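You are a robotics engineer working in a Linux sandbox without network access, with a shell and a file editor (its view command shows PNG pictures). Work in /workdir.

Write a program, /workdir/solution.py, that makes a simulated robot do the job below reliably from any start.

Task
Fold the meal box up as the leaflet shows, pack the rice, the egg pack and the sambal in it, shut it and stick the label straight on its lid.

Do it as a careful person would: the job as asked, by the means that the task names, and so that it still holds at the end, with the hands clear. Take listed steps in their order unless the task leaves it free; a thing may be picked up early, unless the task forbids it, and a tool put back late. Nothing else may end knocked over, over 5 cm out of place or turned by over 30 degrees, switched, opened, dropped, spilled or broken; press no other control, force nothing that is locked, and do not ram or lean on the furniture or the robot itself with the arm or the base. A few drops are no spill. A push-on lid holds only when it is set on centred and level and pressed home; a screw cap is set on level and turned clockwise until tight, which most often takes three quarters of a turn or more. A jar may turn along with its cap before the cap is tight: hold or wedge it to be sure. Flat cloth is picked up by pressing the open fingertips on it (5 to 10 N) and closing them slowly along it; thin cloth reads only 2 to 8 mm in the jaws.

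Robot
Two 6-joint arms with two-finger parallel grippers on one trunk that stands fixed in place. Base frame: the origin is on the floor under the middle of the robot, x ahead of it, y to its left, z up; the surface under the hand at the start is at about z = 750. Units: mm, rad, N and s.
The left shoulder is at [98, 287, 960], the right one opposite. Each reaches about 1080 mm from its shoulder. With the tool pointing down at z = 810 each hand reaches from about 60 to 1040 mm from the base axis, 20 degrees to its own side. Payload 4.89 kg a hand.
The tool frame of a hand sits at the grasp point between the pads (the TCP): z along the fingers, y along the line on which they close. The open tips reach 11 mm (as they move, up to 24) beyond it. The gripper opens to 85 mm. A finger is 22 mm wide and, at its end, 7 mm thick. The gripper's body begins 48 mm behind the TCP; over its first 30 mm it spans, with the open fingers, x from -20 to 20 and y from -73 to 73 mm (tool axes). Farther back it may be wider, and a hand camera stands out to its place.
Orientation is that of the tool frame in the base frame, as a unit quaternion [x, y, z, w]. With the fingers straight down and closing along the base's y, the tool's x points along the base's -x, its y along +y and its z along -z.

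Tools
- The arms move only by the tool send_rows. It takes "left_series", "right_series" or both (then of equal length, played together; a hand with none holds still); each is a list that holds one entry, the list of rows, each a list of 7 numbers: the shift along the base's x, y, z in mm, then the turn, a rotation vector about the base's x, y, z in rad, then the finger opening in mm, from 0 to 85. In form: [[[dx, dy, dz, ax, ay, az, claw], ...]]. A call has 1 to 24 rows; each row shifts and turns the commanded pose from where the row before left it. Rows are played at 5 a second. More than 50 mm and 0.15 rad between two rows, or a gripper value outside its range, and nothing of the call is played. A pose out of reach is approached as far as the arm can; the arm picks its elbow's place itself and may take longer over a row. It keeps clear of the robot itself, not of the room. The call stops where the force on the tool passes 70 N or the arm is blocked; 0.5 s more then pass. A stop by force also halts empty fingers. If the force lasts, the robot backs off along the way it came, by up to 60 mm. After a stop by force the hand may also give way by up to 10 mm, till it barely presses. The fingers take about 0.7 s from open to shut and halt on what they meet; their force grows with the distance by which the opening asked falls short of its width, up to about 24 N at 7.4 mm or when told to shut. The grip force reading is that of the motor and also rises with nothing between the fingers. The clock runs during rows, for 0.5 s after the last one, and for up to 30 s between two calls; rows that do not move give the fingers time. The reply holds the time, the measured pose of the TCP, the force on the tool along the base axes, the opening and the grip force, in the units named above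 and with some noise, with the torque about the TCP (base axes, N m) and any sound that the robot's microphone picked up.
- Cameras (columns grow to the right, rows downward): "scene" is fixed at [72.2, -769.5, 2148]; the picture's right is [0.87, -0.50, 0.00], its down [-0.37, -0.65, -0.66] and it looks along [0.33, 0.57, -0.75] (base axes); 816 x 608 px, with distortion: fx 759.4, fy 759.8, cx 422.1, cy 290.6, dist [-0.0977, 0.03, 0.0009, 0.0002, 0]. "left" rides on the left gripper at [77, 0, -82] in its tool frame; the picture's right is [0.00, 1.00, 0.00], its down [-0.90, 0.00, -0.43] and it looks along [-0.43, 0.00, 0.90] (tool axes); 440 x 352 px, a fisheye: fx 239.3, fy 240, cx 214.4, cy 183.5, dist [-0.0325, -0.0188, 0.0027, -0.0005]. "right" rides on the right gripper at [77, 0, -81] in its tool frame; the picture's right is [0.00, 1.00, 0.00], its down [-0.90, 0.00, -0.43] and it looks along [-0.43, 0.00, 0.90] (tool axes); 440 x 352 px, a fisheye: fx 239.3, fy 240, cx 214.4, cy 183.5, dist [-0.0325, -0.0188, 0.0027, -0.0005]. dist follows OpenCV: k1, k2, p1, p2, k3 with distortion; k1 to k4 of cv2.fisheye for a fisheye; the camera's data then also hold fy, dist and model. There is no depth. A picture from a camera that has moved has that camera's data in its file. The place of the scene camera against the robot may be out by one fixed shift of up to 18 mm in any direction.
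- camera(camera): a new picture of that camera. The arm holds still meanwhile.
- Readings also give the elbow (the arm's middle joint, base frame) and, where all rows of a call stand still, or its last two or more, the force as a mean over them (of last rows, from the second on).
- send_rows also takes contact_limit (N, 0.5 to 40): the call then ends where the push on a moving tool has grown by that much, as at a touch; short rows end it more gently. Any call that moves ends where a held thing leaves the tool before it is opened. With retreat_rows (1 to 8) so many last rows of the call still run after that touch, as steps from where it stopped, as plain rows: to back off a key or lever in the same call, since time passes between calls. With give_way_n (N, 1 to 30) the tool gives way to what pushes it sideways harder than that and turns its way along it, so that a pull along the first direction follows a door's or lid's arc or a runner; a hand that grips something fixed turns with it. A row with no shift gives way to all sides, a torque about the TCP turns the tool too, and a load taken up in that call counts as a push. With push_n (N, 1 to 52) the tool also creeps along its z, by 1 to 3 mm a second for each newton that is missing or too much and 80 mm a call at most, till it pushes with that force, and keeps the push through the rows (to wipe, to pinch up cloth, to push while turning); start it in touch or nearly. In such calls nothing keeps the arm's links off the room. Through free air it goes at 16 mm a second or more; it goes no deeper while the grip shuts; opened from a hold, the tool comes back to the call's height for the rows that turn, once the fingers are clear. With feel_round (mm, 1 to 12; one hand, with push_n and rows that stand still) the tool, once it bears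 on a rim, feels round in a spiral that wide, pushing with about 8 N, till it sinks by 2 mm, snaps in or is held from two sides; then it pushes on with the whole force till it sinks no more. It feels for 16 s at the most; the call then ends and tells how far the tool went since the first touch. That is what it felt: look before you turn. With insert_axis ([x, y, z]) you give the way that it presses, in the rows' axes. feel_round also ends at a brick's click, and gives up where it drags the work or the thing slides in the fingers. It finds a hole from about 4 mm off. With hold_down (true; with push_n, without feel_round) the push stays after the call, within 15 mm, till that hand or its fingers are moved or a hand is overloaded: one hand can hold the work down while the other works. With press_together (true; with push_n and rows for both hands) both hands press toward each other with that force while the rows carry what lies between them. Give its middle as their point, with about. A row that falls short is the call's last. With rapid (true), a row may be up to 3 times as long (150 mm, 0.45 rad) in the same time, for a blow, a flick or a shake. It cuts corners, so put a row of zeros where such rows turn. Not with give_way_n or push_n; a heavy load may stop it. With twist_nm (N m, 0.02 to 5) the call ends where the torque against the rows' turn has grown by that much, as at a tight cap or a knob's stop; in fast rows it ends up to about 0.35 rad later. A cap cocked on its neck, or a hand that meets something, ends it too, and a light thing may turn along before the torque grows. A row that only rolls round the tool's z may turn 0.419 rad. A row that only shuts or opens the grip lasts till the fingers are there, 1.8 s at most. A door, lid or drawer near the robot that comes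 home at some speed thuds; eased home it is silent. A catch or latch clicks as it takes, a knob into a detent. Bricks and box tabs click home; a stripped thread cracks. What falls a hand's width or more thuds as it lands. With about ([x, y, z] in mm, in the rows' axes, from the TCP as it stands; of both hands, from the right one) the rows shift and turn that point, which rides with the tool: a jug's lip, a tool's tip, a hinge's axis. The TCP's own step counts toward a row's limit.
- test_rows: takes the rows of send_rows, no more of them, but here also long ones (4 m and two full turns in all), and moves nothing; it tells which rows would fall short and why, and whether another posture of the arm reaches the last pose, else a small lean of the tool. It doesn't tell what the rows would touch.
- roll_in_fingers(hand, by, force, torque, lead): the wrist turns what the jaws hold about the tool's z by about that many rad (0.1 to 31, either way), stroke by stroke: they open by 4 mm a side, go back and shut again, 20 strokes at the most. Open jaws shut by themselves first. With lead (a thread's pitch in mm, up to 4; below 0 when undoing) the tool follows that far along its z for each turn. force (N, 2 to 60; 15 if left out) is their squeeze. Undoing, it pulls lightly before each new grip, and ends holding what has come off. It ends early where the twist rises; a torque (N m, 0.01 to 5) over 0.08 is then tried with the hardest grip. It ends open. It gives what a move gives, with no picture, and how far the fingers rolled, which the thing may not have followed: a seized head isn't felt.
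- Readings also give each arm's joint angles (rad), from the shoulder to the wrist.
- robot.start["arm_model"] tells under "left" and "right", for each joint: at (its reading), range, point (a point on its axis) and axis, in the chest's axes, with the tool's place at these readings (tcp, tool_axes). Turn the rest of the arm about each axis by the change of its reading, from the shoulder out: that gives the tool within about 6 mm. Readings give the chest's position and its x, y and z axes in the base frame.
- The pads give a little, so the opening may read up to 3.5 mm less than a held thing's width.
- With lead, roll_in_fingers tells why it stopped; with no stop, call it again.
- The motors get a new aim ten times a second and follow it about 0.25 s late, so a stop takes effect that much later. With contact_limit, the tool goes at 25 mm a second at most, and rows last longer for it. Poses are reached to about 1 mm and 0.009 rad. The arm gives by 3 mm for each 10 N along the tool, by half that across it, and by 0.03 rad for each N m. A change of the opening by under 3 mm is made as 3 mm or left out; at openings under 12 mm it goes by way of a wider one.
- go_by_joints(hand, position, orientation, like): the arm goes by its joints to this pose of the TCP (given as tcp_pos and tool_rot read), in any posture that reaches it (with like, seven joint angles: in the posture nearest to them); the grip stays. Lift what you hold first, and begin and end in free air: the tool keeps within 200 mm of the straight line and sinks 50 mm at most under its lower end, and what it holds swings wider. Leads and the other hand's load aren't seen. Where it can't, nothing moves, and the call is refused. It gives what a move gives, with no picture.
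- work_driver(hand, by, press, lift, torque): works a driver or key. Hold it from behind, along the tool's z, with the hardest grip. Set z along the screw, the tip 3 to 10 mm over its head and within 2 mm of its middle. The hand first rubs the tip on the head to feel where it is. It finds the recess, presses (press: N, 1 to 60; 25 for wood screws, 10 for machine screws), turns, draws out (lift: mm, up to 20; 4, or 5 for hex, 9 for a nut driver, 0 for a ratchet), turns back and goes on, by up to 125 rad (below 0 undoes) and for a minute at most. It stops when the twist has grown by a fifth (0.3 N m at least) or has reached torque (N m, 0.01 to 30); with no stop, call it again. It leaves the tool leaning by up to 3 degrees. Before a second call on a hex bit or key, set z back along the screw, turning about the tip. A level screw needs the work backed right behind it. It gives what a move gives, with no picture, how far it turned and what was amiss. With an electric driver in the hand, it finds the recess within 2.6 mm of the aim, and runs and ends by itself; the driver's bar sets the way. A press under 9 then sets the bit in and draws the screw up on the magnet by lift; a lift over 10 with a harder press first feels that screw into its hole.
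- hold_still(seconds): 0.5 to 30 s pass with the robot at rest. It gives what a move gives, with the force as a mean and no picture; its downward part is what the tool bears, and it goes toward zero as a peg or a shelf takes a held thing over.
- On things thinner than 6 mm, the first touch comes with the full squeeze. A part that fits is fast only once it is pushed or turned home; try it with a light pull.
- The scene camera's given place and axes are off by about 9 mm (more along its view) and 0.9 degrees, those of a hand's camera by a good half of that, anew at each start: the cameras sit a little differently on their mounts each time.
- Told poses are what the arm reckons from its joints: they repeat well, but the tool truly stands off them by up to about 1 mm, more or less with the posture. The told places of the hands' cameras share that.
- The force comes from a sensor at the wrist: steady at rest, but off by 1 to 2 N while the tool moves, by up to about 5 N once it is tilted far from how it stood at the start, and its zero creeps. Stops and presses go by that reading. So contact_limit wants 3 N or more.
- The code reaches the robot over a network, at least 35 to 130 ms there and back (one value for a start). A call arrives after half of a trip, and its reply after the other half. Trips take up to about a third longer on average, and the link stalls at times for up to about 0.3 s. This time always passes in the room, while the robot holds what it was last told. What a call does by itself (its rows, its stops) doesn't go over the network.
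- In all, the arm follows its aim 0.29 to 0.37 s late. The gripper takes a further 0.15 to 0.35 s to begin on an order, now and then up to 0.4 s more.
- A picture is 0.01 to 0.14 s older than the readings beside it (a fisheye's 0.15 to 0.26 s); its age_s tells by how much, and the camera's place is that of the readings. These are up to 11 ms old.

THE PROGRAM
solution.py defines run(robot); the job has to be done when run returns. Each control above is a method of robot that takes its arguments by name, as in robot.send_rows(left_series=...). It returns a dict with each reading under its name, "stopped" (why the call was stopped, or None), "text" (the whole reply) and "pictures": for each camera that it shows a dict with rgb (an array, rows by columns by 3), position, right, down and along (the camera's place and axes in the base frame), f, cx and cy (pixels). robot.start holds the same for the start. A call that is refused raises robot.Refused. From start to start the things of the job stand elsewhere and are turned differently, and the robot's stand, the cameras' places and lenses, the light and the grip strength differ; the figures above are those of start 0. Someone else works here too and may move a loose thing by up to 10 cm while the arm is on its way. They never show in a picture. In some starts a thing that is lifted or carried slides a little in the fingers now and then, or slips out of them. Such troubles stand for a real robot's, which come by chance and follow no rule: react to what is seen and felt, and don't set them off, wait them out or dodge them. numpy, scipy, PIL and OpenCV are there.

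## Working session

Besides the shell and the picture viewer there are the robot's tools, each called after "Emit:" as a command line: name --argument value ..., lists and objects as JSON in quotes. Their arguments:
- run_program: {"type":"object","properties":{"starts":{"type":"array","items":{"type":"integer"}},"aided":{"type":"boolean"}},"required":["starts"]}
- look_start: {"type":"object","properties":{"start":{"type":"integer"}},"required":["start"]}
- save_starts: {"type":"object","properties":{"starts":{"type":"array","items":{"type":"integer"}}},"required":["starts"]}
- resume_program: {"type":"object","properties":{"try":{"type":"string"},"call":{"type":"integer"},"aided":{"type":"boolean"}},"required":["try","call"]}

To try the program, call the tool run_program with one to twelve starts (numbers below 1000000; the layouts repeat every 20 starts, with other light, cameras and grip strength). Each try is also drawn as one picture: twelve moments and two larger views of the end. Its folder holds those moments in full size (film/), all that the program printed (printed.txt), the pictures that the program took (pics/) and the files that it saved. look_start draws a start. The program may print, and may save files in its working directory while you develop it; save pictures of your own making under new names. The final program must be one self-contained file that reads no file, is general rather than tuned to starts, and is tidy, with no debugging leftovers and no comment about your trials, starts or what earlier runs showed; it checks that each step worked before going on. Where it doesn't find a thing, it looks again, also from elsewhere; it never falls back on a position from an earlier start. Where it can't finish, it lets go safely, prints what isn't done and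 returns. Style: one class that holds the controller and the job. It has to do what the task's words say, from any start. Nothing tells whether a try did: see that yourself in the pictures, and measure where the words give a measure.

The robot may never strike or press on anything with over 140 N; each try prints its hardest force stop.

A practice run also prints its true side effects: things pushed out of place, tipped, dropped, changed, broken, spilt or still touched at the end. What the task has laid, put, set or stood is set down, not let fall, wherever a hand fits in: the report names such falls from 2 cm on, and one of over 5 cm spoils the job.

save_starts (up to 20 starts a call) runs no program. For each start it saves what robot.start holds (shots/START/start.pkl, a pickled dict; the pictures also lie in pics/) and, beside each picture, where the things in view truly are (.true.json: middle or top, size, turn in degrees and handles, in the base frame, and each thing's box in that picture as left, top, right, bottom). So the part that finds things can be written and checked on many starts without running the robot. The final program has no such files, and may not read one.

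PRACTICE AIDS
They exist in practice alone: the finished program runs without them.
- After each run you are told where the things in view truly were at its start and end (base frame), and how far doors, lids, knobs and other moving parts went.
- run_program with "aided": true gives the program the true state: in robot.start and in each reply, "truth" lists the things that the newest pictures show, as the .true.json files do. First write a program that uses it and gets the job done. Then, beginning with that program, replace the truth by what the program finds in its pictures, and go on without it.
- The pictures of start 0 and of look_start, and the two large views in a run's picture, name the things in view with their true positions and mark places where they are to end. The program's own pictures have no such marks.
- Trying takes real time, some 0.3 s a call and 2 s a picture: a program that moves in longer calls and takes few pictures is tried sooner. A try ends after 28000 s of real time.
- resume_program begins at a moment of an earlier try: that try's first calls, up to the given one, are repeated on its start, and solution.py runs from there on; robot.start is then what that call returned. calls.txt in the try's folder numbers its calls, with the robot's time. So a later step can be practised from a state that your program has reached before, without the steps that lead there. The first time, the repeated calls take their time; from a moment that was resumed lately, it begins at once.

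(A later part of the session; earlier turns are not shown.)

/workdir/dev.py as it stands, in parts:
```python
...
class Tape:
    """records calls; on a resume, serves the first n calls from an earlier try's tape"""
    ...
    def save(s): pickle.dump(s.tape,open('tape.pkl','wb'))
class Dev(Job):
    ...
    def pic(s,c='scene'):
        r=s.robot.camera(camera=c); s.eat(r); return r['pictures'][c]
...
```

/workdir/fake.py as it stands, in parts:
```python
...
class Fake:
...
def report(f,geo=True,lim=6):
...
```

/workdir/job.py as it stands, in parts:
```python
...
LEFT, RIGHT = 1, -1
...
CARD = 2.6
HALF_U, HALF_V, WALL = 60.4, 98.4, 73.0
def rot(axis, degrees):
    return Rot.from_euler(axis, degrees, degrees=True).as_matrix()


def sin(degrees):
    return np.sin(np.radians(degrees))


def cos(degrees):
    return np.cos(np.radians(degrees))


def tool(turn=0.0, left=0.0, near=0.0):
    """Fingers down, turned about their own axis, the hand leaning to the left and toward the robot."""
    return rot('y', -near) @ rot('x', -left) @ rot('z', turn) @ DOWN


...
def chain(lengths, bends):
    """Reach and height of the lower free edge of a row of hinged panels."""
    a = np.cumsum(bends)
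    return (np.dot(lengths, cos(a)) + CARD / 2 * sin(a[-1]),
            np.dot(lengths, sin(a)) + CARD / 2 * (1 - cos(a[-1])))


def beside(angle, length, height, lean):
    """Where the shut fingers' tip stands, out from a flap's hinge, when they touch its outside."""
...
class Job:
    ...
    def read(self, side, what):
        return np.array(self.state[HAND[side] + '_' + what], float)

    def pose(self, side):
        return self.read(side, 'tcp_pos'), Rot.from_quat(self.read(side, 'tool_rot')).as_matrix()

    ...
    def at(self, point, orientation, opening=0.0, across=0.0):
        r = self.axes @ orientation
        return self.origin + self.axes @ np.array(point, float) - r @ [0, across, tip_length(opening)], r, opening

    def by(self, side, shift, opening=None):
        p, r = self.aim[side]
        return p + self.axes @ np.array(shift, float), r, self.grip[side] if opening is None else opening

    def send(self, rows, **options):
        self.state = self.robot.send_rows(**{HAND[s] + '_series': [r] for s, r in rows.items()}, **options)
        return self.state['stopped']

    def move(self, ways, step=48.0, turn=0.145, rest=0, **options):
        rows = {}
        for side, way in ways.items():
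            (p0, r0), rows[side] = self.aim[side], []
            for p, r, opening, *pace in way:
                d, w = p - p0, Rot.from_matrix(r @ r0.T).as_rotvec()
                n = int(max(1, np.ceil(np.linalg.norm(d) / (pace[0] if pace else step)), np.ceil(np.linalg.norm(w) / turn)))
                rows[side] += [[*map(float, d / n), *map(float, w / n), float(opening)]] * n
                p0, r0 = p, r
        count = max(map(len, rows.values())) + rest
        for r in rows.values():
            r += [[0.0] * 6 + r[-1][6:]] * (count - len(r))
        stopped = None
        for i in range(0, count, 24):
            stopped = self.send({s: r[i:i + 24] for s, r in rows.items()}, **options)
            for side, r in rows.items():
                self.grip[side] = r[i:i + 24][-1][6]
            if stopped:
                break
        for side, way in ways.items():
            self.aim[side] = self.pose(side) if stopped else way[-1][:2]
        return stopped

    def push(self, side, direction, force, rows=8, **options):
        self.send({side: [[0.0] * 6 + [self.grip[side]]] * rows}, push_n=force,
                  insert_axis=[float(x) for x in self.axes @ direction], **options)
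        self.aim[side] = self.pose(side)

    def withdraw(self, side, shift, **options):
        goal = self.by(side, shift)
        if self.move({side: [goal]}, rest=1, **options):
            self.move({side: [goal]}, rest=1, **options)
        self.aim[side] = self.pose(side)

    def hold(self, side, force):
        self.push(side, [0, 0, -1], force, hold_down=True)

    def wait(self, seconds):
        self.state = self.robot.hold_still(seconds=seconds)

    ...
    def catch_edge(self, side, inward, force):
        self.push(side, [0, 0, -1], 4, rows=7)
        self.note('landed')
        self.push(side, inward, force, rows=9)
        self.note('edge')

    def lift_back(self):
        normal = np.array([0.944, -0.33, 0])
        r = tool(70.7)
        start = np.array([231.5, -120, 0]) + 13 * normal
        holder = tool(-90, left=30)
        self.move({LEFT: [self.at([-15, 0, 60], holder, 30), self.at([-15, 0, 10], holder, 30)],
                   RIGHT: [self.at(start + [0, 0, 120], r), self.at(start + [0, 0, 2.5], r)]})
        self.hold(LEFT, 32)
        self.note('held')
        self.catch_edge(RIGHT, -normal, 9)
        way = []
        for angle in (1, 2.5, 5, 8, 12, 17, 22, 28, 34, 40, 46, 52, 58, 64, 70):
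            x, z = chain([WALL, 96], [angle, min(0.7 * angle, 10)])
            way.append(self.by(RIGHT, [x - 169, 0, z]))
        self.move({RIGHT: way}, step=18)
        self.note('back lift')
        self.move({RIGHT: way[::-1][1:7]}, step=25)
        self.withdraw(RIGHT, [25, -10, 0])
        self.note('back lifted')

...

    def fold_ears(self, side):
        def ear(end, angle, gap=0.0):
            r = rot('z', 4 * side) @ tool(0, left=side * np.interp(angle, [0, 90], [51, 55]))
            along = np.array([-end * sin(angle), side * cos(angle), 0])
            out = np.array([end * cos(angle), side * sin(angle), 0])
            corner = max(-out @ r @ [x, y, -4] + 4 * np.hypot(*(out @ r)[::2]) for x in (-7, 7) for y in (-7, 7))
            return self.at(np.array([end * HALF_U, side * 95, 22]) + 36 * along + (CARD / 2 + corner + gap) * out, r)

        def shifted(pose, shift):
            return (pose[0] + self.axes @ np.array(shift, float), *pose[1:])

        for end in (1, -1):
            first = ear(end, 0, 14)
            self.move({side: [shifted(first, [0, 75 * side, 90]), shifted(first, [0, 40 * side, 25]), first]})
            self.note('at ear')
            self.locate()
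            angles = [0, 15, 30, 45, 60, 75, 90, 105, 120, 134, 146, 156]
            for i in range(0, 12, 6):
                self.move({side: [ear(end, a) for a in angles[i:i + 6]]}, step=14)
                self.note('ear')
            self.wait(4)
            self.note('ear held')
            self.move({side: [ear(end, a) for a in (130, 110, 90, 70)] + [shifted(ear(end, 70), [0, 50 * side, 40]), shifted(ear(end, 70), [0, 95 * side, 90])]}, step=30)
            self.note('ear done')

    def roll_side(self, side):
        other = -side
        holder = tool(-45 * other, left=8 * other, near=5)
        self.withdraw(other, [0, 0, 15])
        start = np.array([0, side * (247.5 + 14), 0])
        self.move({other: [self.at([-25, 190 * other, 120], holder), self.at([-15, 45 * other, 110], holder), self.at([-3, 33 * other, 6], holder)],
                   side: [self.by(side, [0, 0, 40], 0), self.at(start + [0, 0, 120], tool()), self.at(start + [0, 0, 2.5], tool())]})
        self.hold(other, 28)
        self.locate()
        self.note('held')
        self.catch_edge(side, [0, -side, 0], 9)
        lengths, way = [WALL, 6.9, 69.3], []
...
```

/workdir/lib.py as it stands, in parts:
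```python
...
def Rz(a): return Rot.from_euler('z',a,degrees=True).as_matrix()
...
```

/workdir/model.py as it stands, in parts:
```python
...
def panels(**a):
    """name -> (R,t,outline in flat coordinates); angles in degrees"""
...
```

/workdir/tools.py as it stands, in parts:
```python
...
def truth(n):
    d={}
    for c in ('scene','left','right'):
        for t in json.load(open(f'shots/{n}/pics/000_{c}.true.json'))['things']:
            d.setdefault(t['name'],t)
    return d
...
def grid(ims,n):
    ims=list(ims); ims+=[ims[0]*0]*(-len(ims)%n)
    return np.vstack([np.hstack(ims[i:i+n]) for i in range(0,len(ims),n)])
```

View /workdir/start0/pics/000_scene.png

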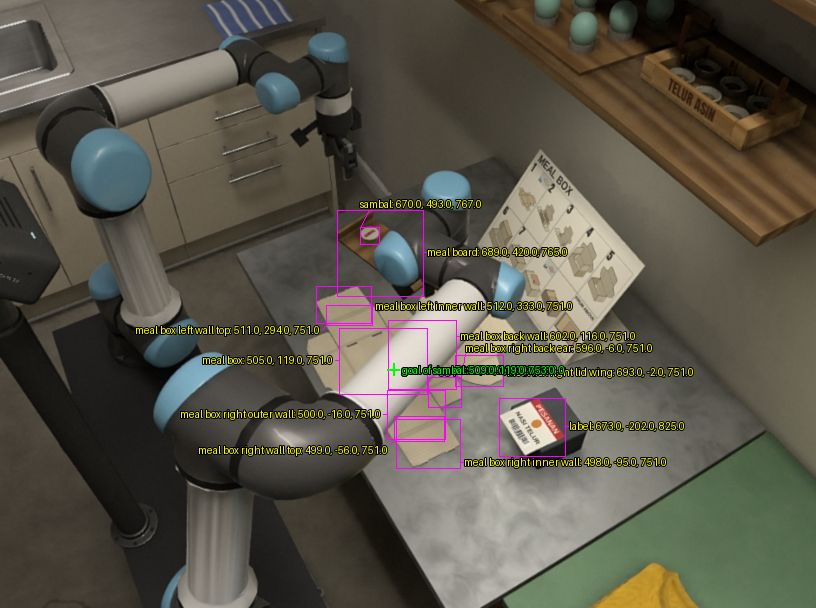

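```bash
cd /workdir; python -c "
import tools
T=tools.truth(0)
for k,v in T.items():
    if 'meal box ' not in k: print(k,v)
print([ (n,[k for k in tools.truth(n) if 'meal box ' not in k and 'goal' not in k]) for n in range(20)])
"; cat runs/022_start0/calls.txt | head -5; cat t1.py
```

```text
meal box {'name': 'meal box', 'centre': [505.0, 119.0, 751.0], 'size': [196.0, 121.0, 3.0], 'yaw': -92.0, 'tilt': 0, 'foot_top_z': [750.0, 753.0], 'box': [339, 328, 427, 394]}
rice {'name': 'rice', 'centre': [712.0, 333.0, 768.0], 'size': [80.0, 50.0, 20.0], 'yaw': 15.0, 'tilt': 0, 'foot_top_z': [758.0, 778.0]}
egg pack {'name': 'egg pack', 'centre': [690.0, 415.0, 768.0], 'size': [70.0, 48.0, 21.0], 'yaw': 15.0, 'tilt': 0, 'foot_top_z': [758.0, 779.0]}
sambal {'name': 'sambal', 'centre': [670.0, 493.0, 767.0], 'size': [47.0, 47.0, 19.0], 'yaw': 15.0, 'tilt': 0, 'foot_top_z': [758.0, 777.0], 'box': [360, 227, 379, 244]}
label {'name': 'label', 'centre': [673.0, -202.0, 825.0], 'size': [100.0, 92.0, 0.0], 'yaw': -94.0, 'tilt': 0, 'foot_top_z': [824.0, 826.0], 'box': [499, 398, 565, 456]}
meal board {'name': 'meal board', 'centre': [689.0, 420.0, 765.0], 'size': [120.0, 270.0, 30.0], 'yaw': 15.0, 'tilt': 0, 'foot_top_z': [750.0, 780.0], 'box': [337, 210, 423, 296]}
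[(0, ['meal box', 'rice', 'egg pack', 'sambal', 'label', 'meal board']), (1, ['meal box', 'rice', 'egg pack', 'sambal', 'label', 'meal board', 'label feeder']), (2, ['meal box', 'rice', 'egg pack', 'sambal', 'label', 'meal board']), (3, ['meal box', 'rice', 'egg pack', 'sambal', 'label', 'meal board']), (4, ['meal box', 'rice', 'egg pack', 'sambal', 'label', 'label feeder', 'meal board']), (5, ['meal box', 'rice', 'egg pack', 'sambal', 'label', 'meal board', 'label feeder']), (6, ['meal box', 'rice', 'egg pack', 'sambal', 'label', 'meal board']), (7, ['meal box', 'rice', 'egg pack', 'sambal', 'label', 'meal board', 'label feeder']), (8, ['meal box', 'rice', 'egg pack', 'sambal', 'label', 'label feeder']), (9, ['meal box', 'rice', 'egg pack', 'sambal', 'label', 'label feeder', 'meal board']), (10, ['meal box', 'rice', 'egg pack', 'sambal', 'label']), (11, ['meal box', 'rice', 'egg pack', 'sambal', 'label', 'meal board', 'label feeder']), (12, ['meal box', 'rice', 'egg pack', 'sambal', 'label']), (13, ['meal box', 'rice', 'egg pack', 'sambal', 'label', 'meal board']), (14, ['meal box', 'rice', 'egg pack', 'sambal', 'label', 'label feeder', 'meal board']), (15, ['meal box', 'rice', 'egg pack', 'sambal', 'label', 'meal board', 'label feeder']), (16, ['meal box', 'rice', 'egg pack', 'sambal', 'label', 'meal board']), (17, ['meal box', 'rice', 'egg pack', 'sambal', 'label', 'meal board']), (18, ['meal box', 'rice', 'egg pack', 'sambal', 'label', 'meal board']), (19, ['meal box', 'rice', 'egg pack', 'sambal', 'label', 'meal board'])]
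1 1.5 s send_rows
2 1.6 s camera
3 4.7 s send_rows
4 7.1 s send_rows
5 9.2 s send_rows
from model import *
from tools import grid
np.set_printoptions(precision=1,suppress=True)
# right back ear, right hand; body direction given by azimuth (0 = outward, + = toward front) and lean; roll about the tool axis
def tool(s,az,lean,roll): return Rz(s*az)@Rx(-s*lean)@Rz(s*roll)@DOWN
def place(R,g,a,k,s,r,z):
    # fingertip centre so that the tip touches the ear's outer face at radius r
    t=np.radians(a); d=np.array([-k*np.sin(t),s*np.cos(t),0]); n=np.array([k*np.cos(t),s*np.sin(t),0])
    C=np.vstack([cloud(g)[x] for x in('pad+','pad-','back+','back-')])@R.T
    tip=np.array([k*60.4,s*95,z])+r*d; p=tip-R[:,2]*24
    q=(C+p-np.array([k*60.4,s*95,0])); m=(q@d<55)&(q[:,2]<70)
    return p+n*(1.3-(q[m]@n).min())
s=-1
for k,name in((1,'Rbe'),(-1,'Rfe')):
  for other in (0,88):
    print(name,'other',other)
    for az,lean,roll in [(0,45,0),(0,55,0),(10,50,0),(20,50,0),(20,50,-20),(20,50,-40),(0,50,-30),(30,50,-30),(0,50,-90),(0,50,90),(0,40,90)]:
        R=tool(s,az,lean,roll); o=''
        for a in (0,30,60,90,120,146):
            p=place(R,0,a,k,s,40,22); A=dict(F=87,B=87,Rbe=other,Rfe=other); A[name]=a
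            c=[x for x in clear(p,R,0,panels(**A),40) if not(x[2]==name and x[1][:3] in('pad','bac'))]
            o+=f' {c[0][0]:5.1f} {c[0][1]:5s}{c[0][2]:6s}'
        print(az,lean,roll,'\t',o)
```

```bash
cd /workdir; cat > plan.py <<'E'
import tools,model,numpy as np,cv2
from lib import Rz
def obst(n):
    T=tools.truth(n); o={}
    L=T['label']; R=Rz(L['yaw']); o['feeder']=(np.array(L['centre'])+R@[0,37,0],L['yaw'],120,118,75)
    S=T['sambal']; ri=T['rice']; eg=T['egg pack']
    if 'meal board' in T: b=T['meal board']; o['board']=(np.array(b['centre'],float),b['yaw'],120,270,30)
    else: o['board']=((np.array(S['centre'])+ri['centre']+eg['centre'])/3,ri['yaw'],120,270,30)
    return T,o
if __name__=='__main__':
  ims=[]
  for n in range(20):
    T,o=obst(n); im=np.full((260,340,3),255,np.uint8)
    px=lambda P:np.round(np.stack([190-0.27*np.array(P)[...,1],280-0.27*np.array(P)[...,0]],-1)).astype(np.int32)
    b=T['meal box']; B=Rz(b['yaw']+90)
    for k,(R,t,poly) in model.panels().items(): cv2.polylines(im,[px(np.array([B@[u,v,0]+b['centre'] for u,v in poly]))],True,(60,120,160))
    for k,(c,y,a,bb,h) in o.items(): cv2.polylines(im,[px(np.array([Rz(y)@[i*a/2,j*bb/2,0]+c for i,j in((1,1),(1,-1),(-1,-1),(-1,1))]))],True,(0,0,0))
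    for k,col in (('label',(0,0,255)),('rice',(0,160,0)),('egg pack',(0,0,200)),('sambal',(200,0,0))):
        t=T[k]; a,bb=t['size'][:2]; cv2.polylines(im,[px(np.array([Rz(t['yaw'])@[i*a/2,j*bb/2,0]+t['centre'] for i,j in((1,1),(1,-1),(-1,-1),(-1,1))]))],True,col)
    for s in(1,-1): cv2.circle(im,tuple(px([98,287*s,0]).tolist()),5,(0,0,0))
    cv2.putText(im,f"{n} {b['centre'][:2]} {b['yaw']+90:.0f}",(3,12),0,0.4,(0,0,0)); cv2.rectangle(im,(0,0),(339,259),(200,200,200)); ims.append(im)
  cv2.imwrite('v/plan.png',tools.grid(ims,4))
E
python plan.py
```

```text
(no output)
```

View /workdir/v/plan.png

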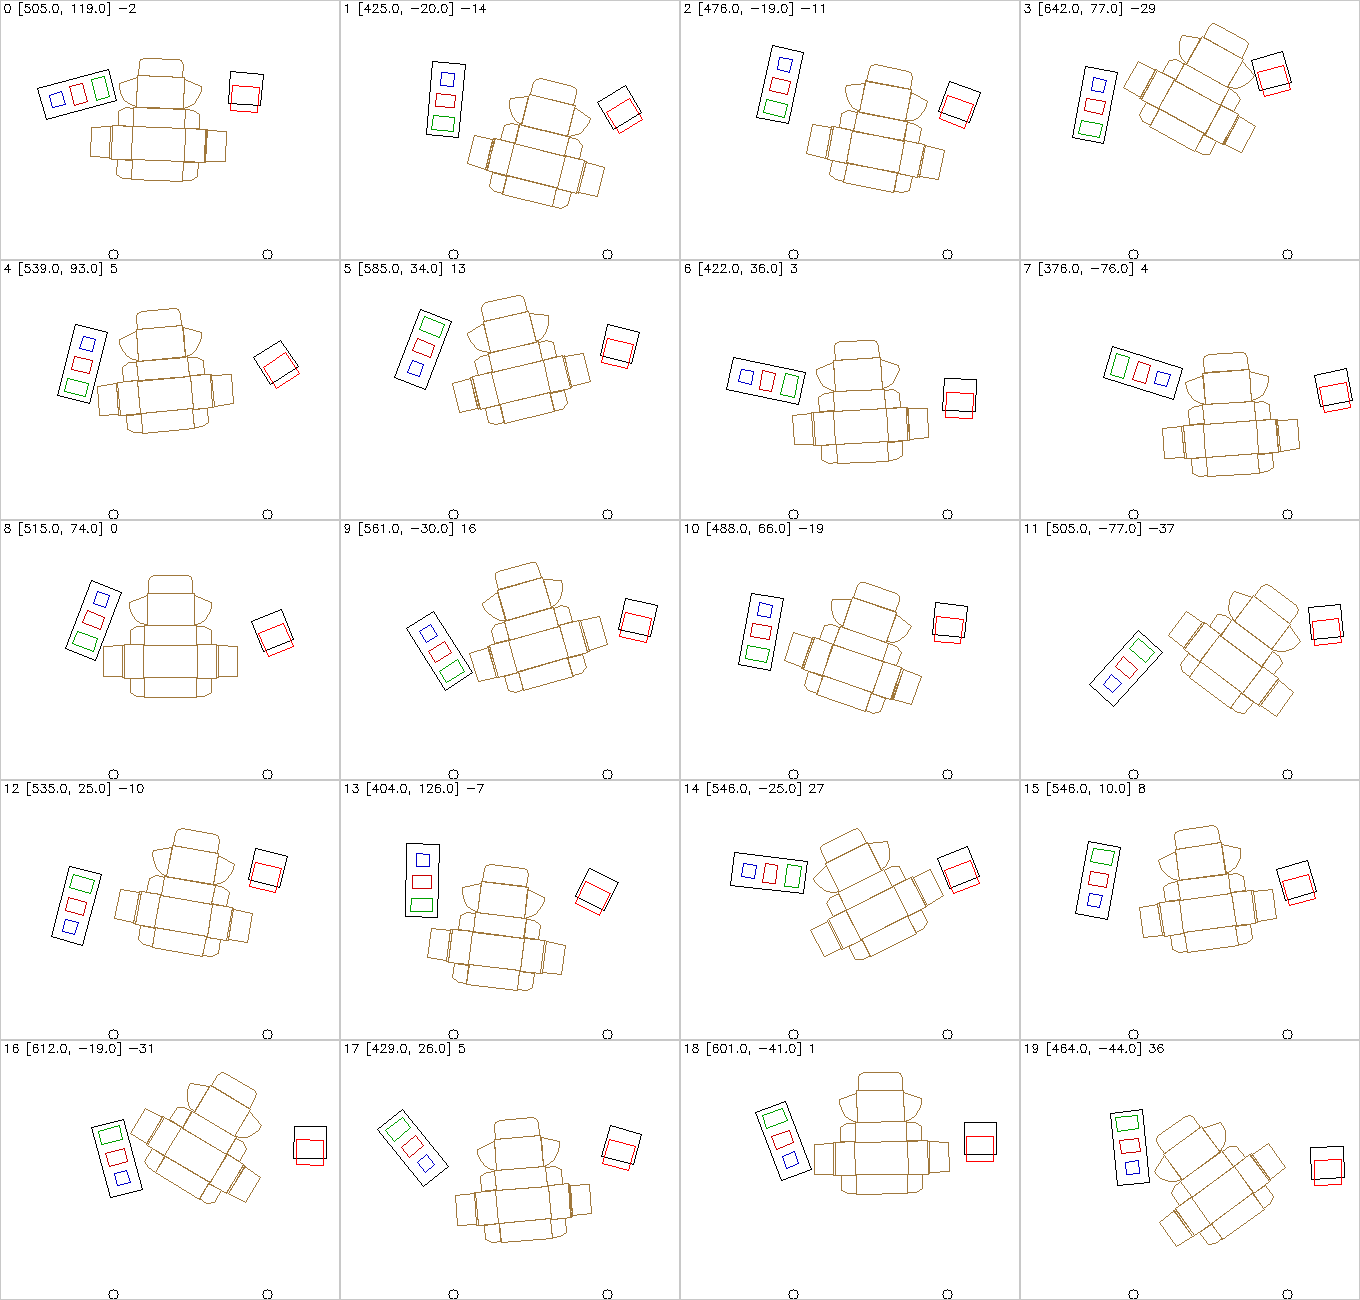

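```bash
cd /workdir; cp job.py job_022.py; python - <<'E'
s=open('job.py').read()
a=s.index("    def move(self"); b=s.index("    def push(self")
s=s[:a]+'''    def move(self, ways, step=48.0, turn=0.145, rest=0, **options):
        rows = {}
        for side, way in ways.items():
            (p0, r0), rows[side] = self.aim[side], []
            for p, r, opening, *pace in way:
                d, w = p - p0, Rot.from_matrix(r @ r0.T).as_rotvec()
                n = int(max(1, np.ceil(np.linalg.norm(d) / (pace[0] if pace else step)), np.ceil(np.linalg.norm(w) / turn)))
                rows[side] += [[*map(float, d / n), *map(float, w / n), float(opening)]] * n
                p0, r0 = p, r
        count = max(map(len, rows.values())) + rest
        for r in rows.values():
            r += [[0.0] * 6 + r[-1][6:]] * (count - len(r))
        stopped = None
        for i in range(0, count, 24):
            stopped = self.send({s: r[i:i + 24] for s, r in rows.items()}, **options)
            for side, r in rows.items():
                self.grip[side] = r[i:i + 24][-1][6]
            if stopped:
                break
        for side, way in ways.items():
            self.aim[side] = self.pose(side) if stopped else way[-1][:2]
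        return stopped

'''+s[b:]
a=s.index("    def lift_back(self"); b=s.index("    def fold_ears(self")
s=s[:a]+'''    def let_go(self, side):
        self.withdraw(side, [0, 0, 22], min(self.grip[side] + 4, 85) if self.grip[side] else 0)

    def hold_base(self, side, worker_way):
        r = tool(-90 * side, left=30 * side)
        self.move({side: [self.at([-22, 60 * side, 120], r, 30), self.at([-22, 0, 10], r, 30)], -side: worker_way})
        self.hold(side, 32)
        self.note('base held')

    def hold_flat_side(self, side, worker_way):
        r = tool(-90 * side, left=15 * side)
        self.move({side: [self.at([0, 190 * side, 110], r, 80), self.at([0, 205 * side, 8], r, 80)], -side: worker_way})
        self.hold(side, 28)
        self.note('side held')

    def fold_back(self, side):
        normal = np.array([0.944, 0.33 * side, 0])
        edge = np.array([231.5, 120 * side, 0])
        r = tool(-70.7 * side)

        def arc(first, angles):
            x0, z0 = chain([WALL, 98], [first, 0])
            points = [chain([WALL, 98], [a, min(0.7 * (a - first), 13)]) for a in angles]
            return [self.by(side, [x - x0, 0, z - z0]) for x, z in points]

        start = edge + 13 * normal
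        self.hold_base(-side, [self.at(start + [0, 0, 120], r), self.at(start + [0, 0, 2.5], r)])
        self.catch_edge(side, -normal, 9)
        way = arc(0, (1, 2.5, 5, 8, 12, 16, 20, 25, 30, 35, 40, 44))
        self.move({side: way}, step=15, rest=5)
        self.note('back lift')
        start = edge + 17 * normal + [0, 0, 3]
        r = tool(-70.7 * side, near=-10)
        self.move({side: way[::-1][1:5] + [self.at(start + [8, 0, 60], r), self.at(start, r)]}, step=25)
        self.note('back lifted')
        self.push(side, -normal, 5, rows=9)
        self.note('edge again')
        way = arc(7, (9, 12, 16, 21, 27, 34, 42, 50, 58, 66, 74, 80))
        for i in range(0, 12, 4):
            self.move({side: way[i:i + 4]}, step=20)
            self.note('back lift 2')
        self.move({side: way[::-1][1:9]}, step=30)
        self.note('back lifted 2')

        def back(angle, radius, s, lead=0.0):
            lean = np.interp(angle, [30, 70], [10, 0])
            x, z = beside(angle, radius, radius * sin(angle) - np.interp(angle, [30, 90], [28, 22]) * (sin(angle) if angle > 90 else 1), lean)
            return self.at([HALF_U + x - lead, s * side, z], tool(-90 * side, near=-lean))

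        self.let_go(-side)
        self.hold_flat_side(-side, [back(22, 176, 114, -6)])
        self.locate()
        path = [(a, 176, 114, 3) for a in (28, 36, 45, 55, 65, 75, 85, 95, 105, 115)]
        path += [(122, 160, 80), (128, 125, 30), (132, 103, -15), (138, 103, -15), (143, 103, -15), (147, 103, -15)]
        for i in range(0, 16, 4):
            self.move({side: [back(*p) for p in path[i:i + 4]]}, step=25)
            self.note('back')
        self.wait(5)
        self.note('back held')
        self.move({side: [back(*p) for p in path[::-1][3:11]]}, step=35)
        self.withdraw(side, [15, 70 * side, 0])
        self.note('back done')
        self.shape['B'] = 86

    def drag(self, side, shift, turn):
        """Slides the box by the hand that presses on it."""
        self.push(side, [0, 0, -1], 12, rows=6)
        p, r = self.aim[side]
        origin, axes = self.origin + self.axes @ np.array(shift, float), rot('z', turn) @ self.axes
        goal = origin + rot('z', turn) @ (p - self.origin), rot('z', turn) @ r, self.grip[side]
        self.move({side: [goal]}, step=12, turn=0.04, rest=1, push_n=12, insert_axis=[0.0, 0.0, -1.0])
        self.aim[side] = self.pose(side)
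        self.origin, self.axes = origin, axes
        self.note('dragged')

    def fold_front(self, side):
        r = tool(-90 * side)
        self.let_go(-side)
        self.hold_base(-side, [self.at([40, 230 * side, 170], r), self.at([-147, 120 * side, 110], r), self.at([-147, 22 * side, 40], r),
                               self.at([-147, 22 * side, 2.5], r)])
        self.catch_edge(side, [1, 0, 0], 12)
        way = [self.by(side, [75 * (1 - cos(a)), 0, WALL * sin(a)]) for a in range(3, 49, 3)]
        self.move({side: way})
        self.note('front lift')
        self.withdraw(side, [-34, 0, -12])
        self.note('front lifted')

        def front(angle, lead=0.0):
            lean = np.interp(angle, [50, 120], [22, 5])
            x, z = beside(angle, WALL, WALL * sin(angle) - 16 * (sin(angle) if angle > 90 else 1), lean)
            return self.at([-HALF_U - x + lead, -50 * side, z], tool(-90 * side, near=lean))

        self.let_go(-side)
        self.hold_flat_side(-side, [front(19, -10)])
        angles = [(19, 3), (26, 3), (33, 3), (41, 2), (50, 1), (60,), (70,), (80,), (90,), (100,), (110,), (120,), (130,), (138,), (145,), (151,)]
        for i in range(0, 16, 8):
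            self.locate()
            self.move({side: [front(*a) for a in angles[i:i + 8]]}, step=15)
            self.note('front')
        self.wait(5)
        self.note('front held')
        self.move({side: [front(a) for a in (130, 115, 100, 85, 72)]}, step=20)
        self.move({side: [self.at([-120, 0, 110], r), self.at([-100, 200 * side, 130], r)]})
        self.note('front done')
        self.shape['F'] = 86

'''+s[b:]
s=s.replace('''    def withdraw(self, side, shift, **options):
        goal = self.by(side, shift)''','''    def withdraw(self, side, shift, opening=None, **options):
        goal = self.by(side, shift, opening)''')
s=s.replace("self.withdraw(other, [0, 0, 15])","self.let_go(other)")
open('job.py','w').write(s)
E
cat > solution.py <<'E'
import sys; sys.path.insert(0,'/workdir')
from dev import *
def run(robot):
    t=Tape(robot)
    try:
        d=Dev(t)
        d.move({RIGHT:[d.at([60,-120,330],tool())],LEFT:[d.at([0,200,300],tool(-30))]}); d.pic()
        d.fold_back(RIGHT); d.pic()
        d.drag(LEFT,[20,-30,0],4)
        d.fold_front(RIGHT); d.pic()
        print(time.time()-d.t0)
    finally: t.save()
E
cat > t2.py <<'E'
from fake import *
from dev import *
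class D(Dev):
    def note(s,t): s.tag=t
    def locate(s):
        if not s.origin[0]: super().locate()
f=Fake(0); d=D(f); f.job=d
d.move({RIGHT:[d.at([60,-120,330],tool())],LEFT:[d.at([0,200,300],tool(-30))]})
d.fold_back(RIGHT); d.drag(LEFT,[20,-30,0],4); d.fold_front(RIGHT); d.fold_ears(RIGHT)
r=report(f); print(round(f.clock),{k:float(v) for k,v in r.items()})
E
python t2.py
```

```text
117 {(33, 'front lifted', 'l', 'coup+/Lwing'): 3.6, (33, 'front lifted', 'l', 'foll+/Lwing'): 4.1, (41, 'at ear', 'r', 'foll+/Rbe'): 5.6, (46, 'at ear', 'r', 'link+/Rfe'): 5.6, (47, 'ear', 'r', 'link-/Rfe'): 3.2, (47, 'ear', 'r', 'palm/Rfe'): 4.5, (47, 'ear', 'r', 'link+/Rfe'): 5.4}
```

```bash
cd /workdir; sed -i 's/self.move({side: \[self.at(\[0, 190 \* side, 110\], r, 80), self.at/self.move({side: [self.at([-25, 200 * side, 110], r, 80), self.at/' job.py; python t2.py
```

```text
117 {(41, 'at ear', 'r', 'foll+/Rbe'): 5.6, (46, 'at ear', 'r', 'link+/Rfe'): 5.6, (47, 'ear', 'r', 'link-/Rfe'): 3.2, (47, 'ear', 'r', 'palm/Rfe'): 4.5, (47, 'ear', 'r', 'link+/Rfe'): 5.4}
```

Emit:
run_program --starts '[0]' --aided true

```text
start 0: the program ran to its end; ended at 98 s after 42 calls; force stops 0; side effects: meal left inner is still touched; picture: runs/023_start0/film.png
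truly, at the start (base frame, mm): meal box middle [505.0, 119.0, 751.0], turned -92.0 degrees; rice middle [712.0, 333.0, 768.0], turned 15.0 degrees; meal box inside top [509.0, 119.0, 753.0], turned -92.0 degrees; egg pack middle [690.0, 415.0, 768.0], turned 15.0 degrees; sambal middle [670.0, 493.0, 767.0], turned 15.0 degrees; label middle [673.0, -202.0, 825.0], turned -94.0 degrees; meal box right back ear middle [596.0, -6.0, 751.0], turned to 0.0 degrees (shut 90.0, open 0.0); meal box right outer wall middle [500.0, -16.0, 751.0], turned to -0.0 degrees (shut 90.0, open 0.0); meal box right wall top middle [499.0, -56.0, 751.0], turned to 0.0 degrees (shut 90.0, open 0.0); meal box right inner wall middle [498.0, -95.0, 751.0], turned to 0.0 degrees (shut 90.0, open 0.0); meal board middle [689.0, 420.0, 765.0], turned 15.0 degrees; meal box right lid wing middle [693.0, -2.0, 751.0], turned to 0.0 degrees (shut 90.0, open 0.0); meal box left inner wall middle [512.0, 333.0, 751.0], turned to 0.0 degrees (shut 90.0, open 0.0); meal box back wall middle [602.0, 116.0, 751.0], turned to -0.0 degrees (shut 90.0, open 0.0); meal box right front ear middle [405.0, 0.0, 751.0], turned to -0.0 degrees (shut 90.0, open 0.0); meal box left wall top middle [511.0, 294.0, 751.0], turned to 0.0 degrees (shut 90.0, open 0.0)
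truly, at the end (base frame, mm): meal box middle [515.0, 98.0, 752.0], turned -91.0 degrees; rice middle [712.0, 333.0, 768.0], turned 15.0 degrees; meal box inside top [519.0, 98.0, 753.0], turned -91.0 degrees; egg pack middle [690.0, 415.0, 768.0], turned 15.0 degrees; sambal middle [670.0, 493.0, 767.0], turned 15.0 degrees; label middle [673.0, -202.0, 825.0], turned -94.0 degrees; meal box left inner wall middle [517.0, 313.0, 751.0], turned to 0.5 degrees (shut 90.0, open 0.0); meal box left wall top middle [516.0, 273.0, 751.0], turned to -0.4 degrees (shut 90.0, open 0.0); meal box left outer wall middle [516.0, 233.0, 751.0], turned to -0.0 degrees (shut 90.0, open 0.0); meal box left back ear middle [587.0, 220.0, 785.0], turned to -4.9 degrees (shut 90.0, open 0.0); meal box left front ear middle [420.0, 221.0, 752.0], turned to 0.3 degrees (shut 90.0, open 0.0); meal box left lid wing middle [605.0, 212.0, 880.0], turned to -0.0 degrees (shut 90.0, open 0.0); meal box right front ear middle [418.0, -23.0, 752.0], turned to 0.9 degrees (shut 90.0, open 0.0); meal box right inner wall middle [513.0, -116.0, 752.0], turned to -0.0 degrees (shut 90.0, open 0.0); meal box right wall top middle [513.0, -76.0, 752.0], turned to 0.0 degrees (shut 90.0, open 0.0); meal box right outer wall middle [514.0, -37.0, 752.0], turned to 0.0 degrees (shut 90.0, open 0.0)
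truly, parts that move: meal box right back ear turns from 90 (shut) to 0 (open) degrees: 0 at the start, -5 to 0 on the way, -4.9 at the end; meal box right outer wall turns from 90 (shut) to 0 (open) degrees: -0 at the start, -0 to -0 on the way, 0 at the end; meal box right wall top turns from 90 (shut) to 0 (open) degrees: 0 at the start, 0 to 0 on the way, 0 at the end; meal box right inner wall turns from 90 (shut) to 0 (open) degrees: 0 at the start, 0 to 0 on the way, -0 at the end; meal box right lid wing turns from 90 (shut) to 0 (open) degrees: 0 at the start, 0 to 10.7 on the way, 1 at the end; meal box left inner wall turns from 90 (shut) to 0 (open) degrees: 0 at the start, 0 to 0.7 on the way, 0.5 at the end; meal box back wall turns from 90 (shut) to 0 (open) degrees: -0 at the start, -0 to 144.3 on the way, 75.8 at the end; meal box right front ear turns from 90 (shut) to 0 (open) degrees: -0 at the start, -0 to 0.9 on the way, 0.9 at the end
1.6 -0.4 7.5] F[-3.1 -1.8 30.5] w32 |r [243.3 -124.6 2.5] F[-0. 0.2 0.2] w0 | 
landed #5 t=9.2 |r [243.7 -124.2 0.1] F[0.1 0.1 3.2] w0 | 
edge #6 t=11.8 |r [237.9 -122.7 -0.1] F[7.4 -3.1 3.1] w0 | 
back lift #7 t=16.3 |r [172.4 -122.2 133.1] F[4.3 -2.5 2.4] w0 | Rwing=11 B=39 lid=16
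back lifted #8 t=19.1 |r [244.5 -124.2 1.2] F[1. 0.6 1.9] w0 | Rwing=1 B=10 lid=2
edge again #9 t=21.6 |r [238.8 -122.4 1.1] F[1.4 0.1 2.1] w0 | 
back lift 2 #10 t=23.3 |r [221.7 -122.3 57. ] F[0.7 0.6 -0.1] w0 | Rwing=3 B=24 lid=6
back lift 2 #11 t=25.7 |r [161.7 -122.8 124. ] F[2.3 -0. -0.3] w0 | Rwing=9 B=49 lid=12
back lift 2 #12 t=27.8 |r [77.3 -122.3 150.9] F[1.4 0.5 -0.7] w0 | B=80
back lifted 2 #13 t=30.1 |r [221. -122.4 56.4] F[0.1 0.1 0.1] w0 | Rwing=1 B=31 lid=3
side held #16 t=36.6 |l [0.2 204.1 2.6] F[-3. -7. 27.4] w85 |r [237. -114.6 37.5] F[0.6 0.2 0.3] w0 | B=29
back #17 t=38.5 |l [1.1 203.5 2.4] F[-2.4 -3.3 26.8] w86 |r [169.9 -114.4 118.2] F[0.4 0.1 -0.6] w0 | lid=5 B=53
back #18 t=40.8 |r [57.5 -114.2 152.7] F[1.7 0.8 -0.4] w0 | Rwing=3 lid=9
back #19 t=43.4 |l [1.3 203.6 2.3] F[-4. -3.1 27.3] w86 |r [6.7 -30.2 80.8] F[0.7 -0.5 1.6] w0 | lid=8 B=125 Rwing=1
back #20 t=45.3 |r [4.5 14.6 49.7] F[6.9 -3.3 11.6] w0 | lid=6 B=141 Lbe=-6
back held #21 t=50.9 |r [1.9 14.8 46.4] F[2.1 -2.2 6.1] w0 | B=144 Lbe=-18
back done #23 t=56.0 |r [131.5 -183.4 145.8] F[0.1 0.6 -0.2] w0 | Lbe=-5 Rbe=-5 lid=4
dragged #26 t=59.6 |l [1.6 205.1 3.8] F[-1.1 2.9 8.4] w82 |r [101.2 -160. 145.8] F[0. 1. -0.1] w0 | box[-8.6 9. 0. ] yaw-3 tilt0
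base held #29 t=66.6 |l [-21.4 -0.4 7.3] F[-4.8 -0.1 31. ] w32 |r [-145.6 -22.4 2.9] F[0.5 0.5 1. ] w0 | B=76 box[-8.6 9. 0. ] yaw-3 tilt0
landed #30 t=68.8 |r [-145.6 -21.9 2.6] F[0.4 0.2 3.7] w0 | box[-8.6 9. 0. ] yaw-3 tilt0
edge #31 t=71.3 |l [-21.2 -0.4 7.4] F[-1.7 0.4 30.9] w32 |r [-138.7 -21.5 2.9] F[-10.9 0.9 6.2] w0 | box[-8.6 9. 0. ] yaw-3 tilt0
front lift #32 t=75.2 |r [-109.5 -21.4 55.4] F[-0.4 0.4 -0.8] w0 | box[-7.6 9. 0. ] yaw-3 tilt0
front lifted #33 t=76.3 |r [-143.9 -21.5 43.4] F[0.1 0.6 -0.3] w0 | box[-7.6 9. 0. ] yaw-3 tilt0
side held #36 t=82.8 |l [0.2 204.5 2.6] F[-3.4 -4.4 27.3] w85 |r [-147.7 49.8 8.4] F[-0.2 -0.1 -1.1] w0 | box[-7.6 9. 1. ] yaw-3 tilt0
front #37 t=85.3 |l [-2.4 195.7 2.5] F[-3.5 -4.6 27. ] w85 |r [-83.7 49.4 56. ] F[-0.2 0.3 -0.9] w0 | 
front #38 t=87.7 |r [-19.1 49.2 27.4] F[-0.1 0.2 -0.2] w0 | 
front held #39 t=93.2 | 
front done #41 t=97.5 |r [-99.9 -200. 129.8] F[0.2 0.3 -0.2] w0 | 
212.02544331550598
```

```bash
cd /workdir; cat > solution.py <<'E'
import sys; sys.path.insert(0,'/workdir')
from dev import *
def run(robot):
    t=Tape(robot,'023_start0',23)
    try:
        d=Dev(t)
        d.move({RIGHT:[d.at([60,-120,330],tool())],LEFT:[d.at([0,200,300],tool(-30))]}); d.pic()
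        d.fold_back(RIGHT); d.pic(); d.locate(); d.note('go')
        d.move({RIGHT:[d.at([-100,-220,250],tool(20))]}); d.pic('right'); d.note('')
        for F,sh,st in ((20,[0,-30,0],6),(10,[0,30,0],6),(5,[0,-30,0],6),(5,[30,0,0],15),(10,[-30,0,0],15)):
            d.push(LEFT,[0,0,-1],F,rows=10); d.locate(); d.note(f'push {F}')
            d.move({LEFT:[d.by(LEFT,sh)]},step=st,push_n=F,insert_axis=[0,0,-1.]); d.aim[LEFT]=d.pose(LEFT); d.note(f'drag {sh}')
        print(time.time()-d.t0)
    finally: t.save()
E
```

```text
(no output)
```

Emit:
resume_program --try "023_start0" --call 23 --aided true

```text
start 0: the program ran to its end; ended at 80 s after 13 calls; force stops 0; side effects: meal left inner is still touched; picture: runs/024_start0/film.png
truly, at the start (base frame, mm): meal box middle [505.0, 119.0, 751.0], turned -92.0 degrees; rice middle [712.0, 333.0, 768.0], turned 15.0 degrees; meal box inside top [509.0, 119.0, 753.0], turned -92.0 degrees; egg pack middle [690.0, 415.0, 768.0], turned 15.0 degrees; sambal middle [670.0, 493.0, 767.0], turned 15.0 degrees; label middle [673.0, -202.0, 825.0], turned -94.0 degrees; meal box right back ear middle [596.0, -6.0, 751.0], turned to 0.0 degrees (shut 90.0, open 0.0); meal box right outer wall middle [500.0, -16.0, 751.0], turned to -0.0 degrees (shut 90.0, open 0.0); meal box right wall top middle [499.0, -56.0, 751.0], turned to 0.0 degrees (shut 90.0, open 0.0); meal box right inner wall middle [498.0, -95.0, 751.0], turned to 0.0 degrees (shut 90.0, open 0.0); meal board middle [689.0, 420.0, 765.0], turned 15.0 degrees; meal box right lid wing middle [693.0, -2.0, 751.0], turned to 0.0 degrees (shut 90.0, open 0.0); meal box left inner wall middle [512.0, 333.0, 751.0], turned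 to 0.0 degrees (shut 90.0, open 0.0); meal box back wall middle [602.0, 116.0, 751.0], turned to -0.0 degrees (shut 90.0, open 0.0); meal box right front ear middle [405.0, 0.0, 751.0], turned to -0.0 degrees (shut 90.0, open 0.0); meal box left wall top middle [511.0, 294.0, 751.0], turned to 0.0 degrees (shut 90.0, open 0.0)
truly, at the end (base frame, mm): meal box middle [504.0, 97.0, 752.0], turned -92.0 degrees; rice middle [712.0, 333.0, 768.0], turned 15.0 degrees; meal box inside top [508.0, 97.0, 753.0], turned -92.0 degrees; egg pack middle [690.0, 415.0, 768.0], turned 15.0 degrees; sambal middle [670.0, 493.0, 767.0], turned 15.0 degrees; label middle [673.0, -202.0, 825.0], turned -94.0 degrees; meal box left inner wall middle [510.0, 312.0, 751.0], turned to 0.2 degrees (shut 90.0, open 0.0); meal box left wall top middle [509.0, 272.0, 751.0], turned to -0.1 degrees (shut 90.0, open 0.0); meal box left outer wall middle [508.0, 232.0, 752.0], turned to -0.0 degrees (shut 90.0, open 0.0); meal box left back ear middle [579.0, 218.0, 785.0], turned to -4.9 degrees (shut 90.0, open 0.0); meal box left front ear middle [412.0, 222.0, 752.0], turned to 0.3 degrees (shut 90.0, open 0.0); meal box left lid wing middle [598.0, 209.0, 880.0], turned to -0.0 degrees (shut 90.0, open 0.0); meal box back wall middle [574.0, 96.0, 787.0], turned to 75.1 degrees (shut 90.0, open 0.0); meal board middle [689.0, 420.0, 765.0], turned 15.0 degrees; meal box front wall middle [407.0, 100.0, 752.0], turned to 0.0 degrees (shut 90.0, open 0.0); meal box lid middle [595.0, 95.0, 880.0], turned to 3.6 degrees (shut 90.0, open 0.0)
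truly, parts that move: meal box right back ear turns from 90 (shut) to 0 (open) degrees: 0 at the start, -5 to 0 on the way, -5 at the end; meal box right outer wall turns from 90 (shut) to 0 (open) degrees: -0 at the start, -0 to -0 on the way, 0 at the end; meal box right wall top turns from 90 (shut) to 0 (open) degrees: 0 at the start, 0 to 0 on the way, 0 at the end; meal box right inner wall turns from 90 (shut) to 0 (open) degrees: 0 at the start, 0 to 0 on the way, 0 at the end; meal box right lid wing turns from 90 (shut) to 0 (open) degrees: 0 at the start, 0 to 10.7 on the way, 1 at the end; meal box left inner wall turns from 90 (shut) to 0 (open) degrees: 0 at the start, 0 to 0.7 on the way, 0.2 at the end; meal box back wall turns from 90 (shut) to 0 (open) degrees: -0 at the start, -0 to 144.3 on the way, 75.1 at the end; meal box right front ear turns from 90 (shut) to 0 (open) degrees: -0 at the start, -0 to -0 on the way, 0 at the end
back done #23 t=56.0 |r [131.5 -183.4 145.8] F[0.1 0.6 -0.2] w0 | Lbe=-5 Rbe=-5 lid=4
go #24 t=56.0 | 
 #26 t=58.7 |r [-100. -220.5 250.1] F[0.4 0.6 -0.2] w0 | B=77
push 20 #27 t=61.5 |l [2.8 204. 3.4] F[-2.8 -1.9 19.9] w84 | 
drag [0, -30, 0] #28 t=63.2 |l [3. 175.9 0.4] F[-0.4 4.8 13.2] w85 | box[2.7 -19.9 0. ] yaw0 tilt0
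push 10 #29 t=65.9 |l [0.4 195.6 1.1] F[-0.6 3.7 10. ] w84 |r [-101.9 -200.1 250. ] F[0.8 0.5 -0.1] w0 | 
drag [0, 30, 0] #30 t=67.7 |l [-0.8 222.9 0.7] F[-0.2 -3.8 9.4] w84 | box[0.4 17. 0. ] yaw0 tilt0
push 5 #31 t=70.4 |l [-0.7 206.8 2. ] F[-0.4 -0.9 5.4] w82 |r [-102.2 -217.2 250. ] F[0.5 0.6 0.1] w0 | 
drag [0, -30, 0] #32 t=72.1 |l [-1.2 177. 2.8] F[-0.3 2. 6. ] w82 | box[1.6 -18. 1. ] yaw0 tilt0
push 5 #33 t=74.8 |l [-3. 194.8 3.4] F[-0. 0.4 5.9] w82 |r [-103.9 -199.2 250. ] F[0.4 0.6 0. ] w0 | 
     >> ['stopped in row 3 (left hand): the held thing left the tool; the commanded pose is now the measured one']
drag [30, 0, 0] #34 t=76.4 |l [25.6 195. 5.5] F[-0.9 0.4 3.1] w79 | B=75 box[7. -0.8 1. ] yaw-3 tilt0
push 10 #35 t=79.1 |l [8.8 196.4 4.9] F[0.1 -2.1 9.6] w81 |r [-100.5 -204.1 250. ] F[0.3 0.5 -0.3] w0 | 
drag [-30, 0, 0] #36 t=80.4 |l [-20.3 196.8 4.7] F[3.6 -0.9 8.9] w81 | box[-9.9 -1.9 1. ] yaw3 tilt0
50.02153038978577
```

```bash
cd /workdir; python - <<'E'
s=open('job.py').read()
a=s.index("    def drag(self"); b=s.index("    def fold_front(self")
s=s[:a]+'''    def slide_box(self, side, shift, turn):
        """Slides the box over the table by its upright tuck flap."""
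        r = tool(-90 * side, near=-10)
        self.move({side: [self.at([100, 150 * side, 290], r, 85), self.at([116, 0, 290], r, 85), self.at([104, 0, 226], r, 85)]})
        self.move({side: [self.by(side, [0, 0, 0], 0)]}, rest=1)
        self.note('tuck held')
        p, r = self.aim[side]
        origin, axes = self.origin + self.axes @ np.array(shift, float), rot('z', turn) @ self.axes
        self.move({side: [(origin + rot('z', turn) @ (p - self.origin), rot('z', turn) @ r, 0)]}, step=15, turn=0.06, rest=1)
        self.origin, self.axes = origin, axes
        self.note('slid')
        self.move({side: [self.by(side, [0, 0, 0], 60)]}, rest=1)
        self.move({side: [self.by(side, [8, 0, 65]), self.by(side, [0, 190 * side, 65])]})
        self.note('slid')

'''+s[b:]
s=s.replace('''        self.let_go(-side)
        self.hold_base(-side, [self.at([40, 230 * side, 170], r), ''','''        self.hold_base(-side, [self.at([0, 230 * side, 200], r), ''')
s=s.replace('''            return self.at(np.array([end * HALF_U, side * 95, 22]) + 36 * along + (CARD / 2 + corner + gap) * out, r)''',
'''            on_wall = np.array([0, side * 95, 20]) + 36 * along + (CARD / 2 + corner + gap) * out
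            return self.at([end * HALF_U, 0, 0] + rot('y', 14 * end) @ on_wall, r)''')
s=s.replace("self.shape['B'] = 86","self.shape['B'] = 76").replace("self.shape['F'] = 86","self.shape['F'] = 77")
open('job.py','w').write(s)
E
cat > steps.py <<'E'
from dev import *
def steps(d):
        d.move({RIGHT:[d.at([60,-120,330],tool())],LEFT:[d.at([0,200,300],tool(-30))]}); d.pic()
        d.fold_back(RIGHT); d.pic()
        d.let_go(LEFT); d.move({LEFT:[d.by(LEFT,[-30,0,130])]})
        d.locate(); d.slide_box(RIGHT,[-10,-30,0],4); d.pic(); d.locate()
        d.fold_front(RIGHT); d.pic()
        d.fold_ears(RIGHT)
        d.let_go(LEFT); d.hold_flat_side(RIGHT,[d.by(LEFT,[0,0,100])]); d.pic()
        d.fold_ears(LEFT); d.pic()
        d.roll_side(LEFT); d.pic()
E
cat > solution.py <<'E'
import sys; sys.path.insert(0,'/workdir')
from steps import *
def run(robot):
    t=Tape(robot,'023_start0',24)
    try:
        d=Dev(t); steps(d)
        print(time.time()-d.t0)
    finally: t.save()
E
cat > t2.py <<'E'
from fake import *
from steps import *
class D(Dev):
    def note(s,t): s.tag=t
    def locate(s):
        if not s.origin[0]: super().locate()
    def fold_ears(s,side):
        super().fold_ears(side); k='LR'[side<0]; s.shape.update({k+'fe':84,k+'be':84})
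    def roll_side(s,side):
        super().roll_side(side); k='LR'[side<0]; s.shape.update({k+'out':90,k+'top':90,k+'in':90,k+'fe':90,k+'be':90,'B':84,'F':84})
f=Fake(0); d=D(f); f.job=d
steps(d)
r=report(f); print(round(f.clock),{k:float(v) for k,v in r.items()})
E
python t2.py
```

```text
193 {(28, 'back done', 'r', 'foll-/tuck'): 2.7, (28, 'back done', 'r', 'link-/tuck'): 5.4, (29, 'tuck held', 'r', 'foll-/tuck'): 3.0, (29, 'tuck held', 'r', 'link-/tuck'): 5.7, (29, 'tuck held', 'r', 'coup-/tuck'): 4.2, (48, 'front done', 'r', 'foll+/Rbe'): 2.7, (49, 'at ear', 'r', 'foll+/Rbe'): 3.2, (54, 'at ear', 'r', 'foll+/Rfe'): 4.7, (55, 'ear', 'r', 'coup-/Rfe'): 4.7, (55, 'ear', 'r', 'link-/Rfe'): 5.0, (62, 'side held', 'l', 'foll-/Lbe'): 2.7, (63, 'at ear', 'l', 'foll-/Lbe'): 3.2, (68, 'at ear', 'l', 'foll-/Lfe'): 4.7, (69, 'ear', 'l', 'coup+/Lfe'): 4.7, (69, 'ear', 'l', 'link+/Lfe'): 5.0}
```

```bash
cd /workdir; sed -i 's/first = ear(end, 0, 14)/first = ear(end, 0, 20)/' job.py
```

```text
(no output)
```

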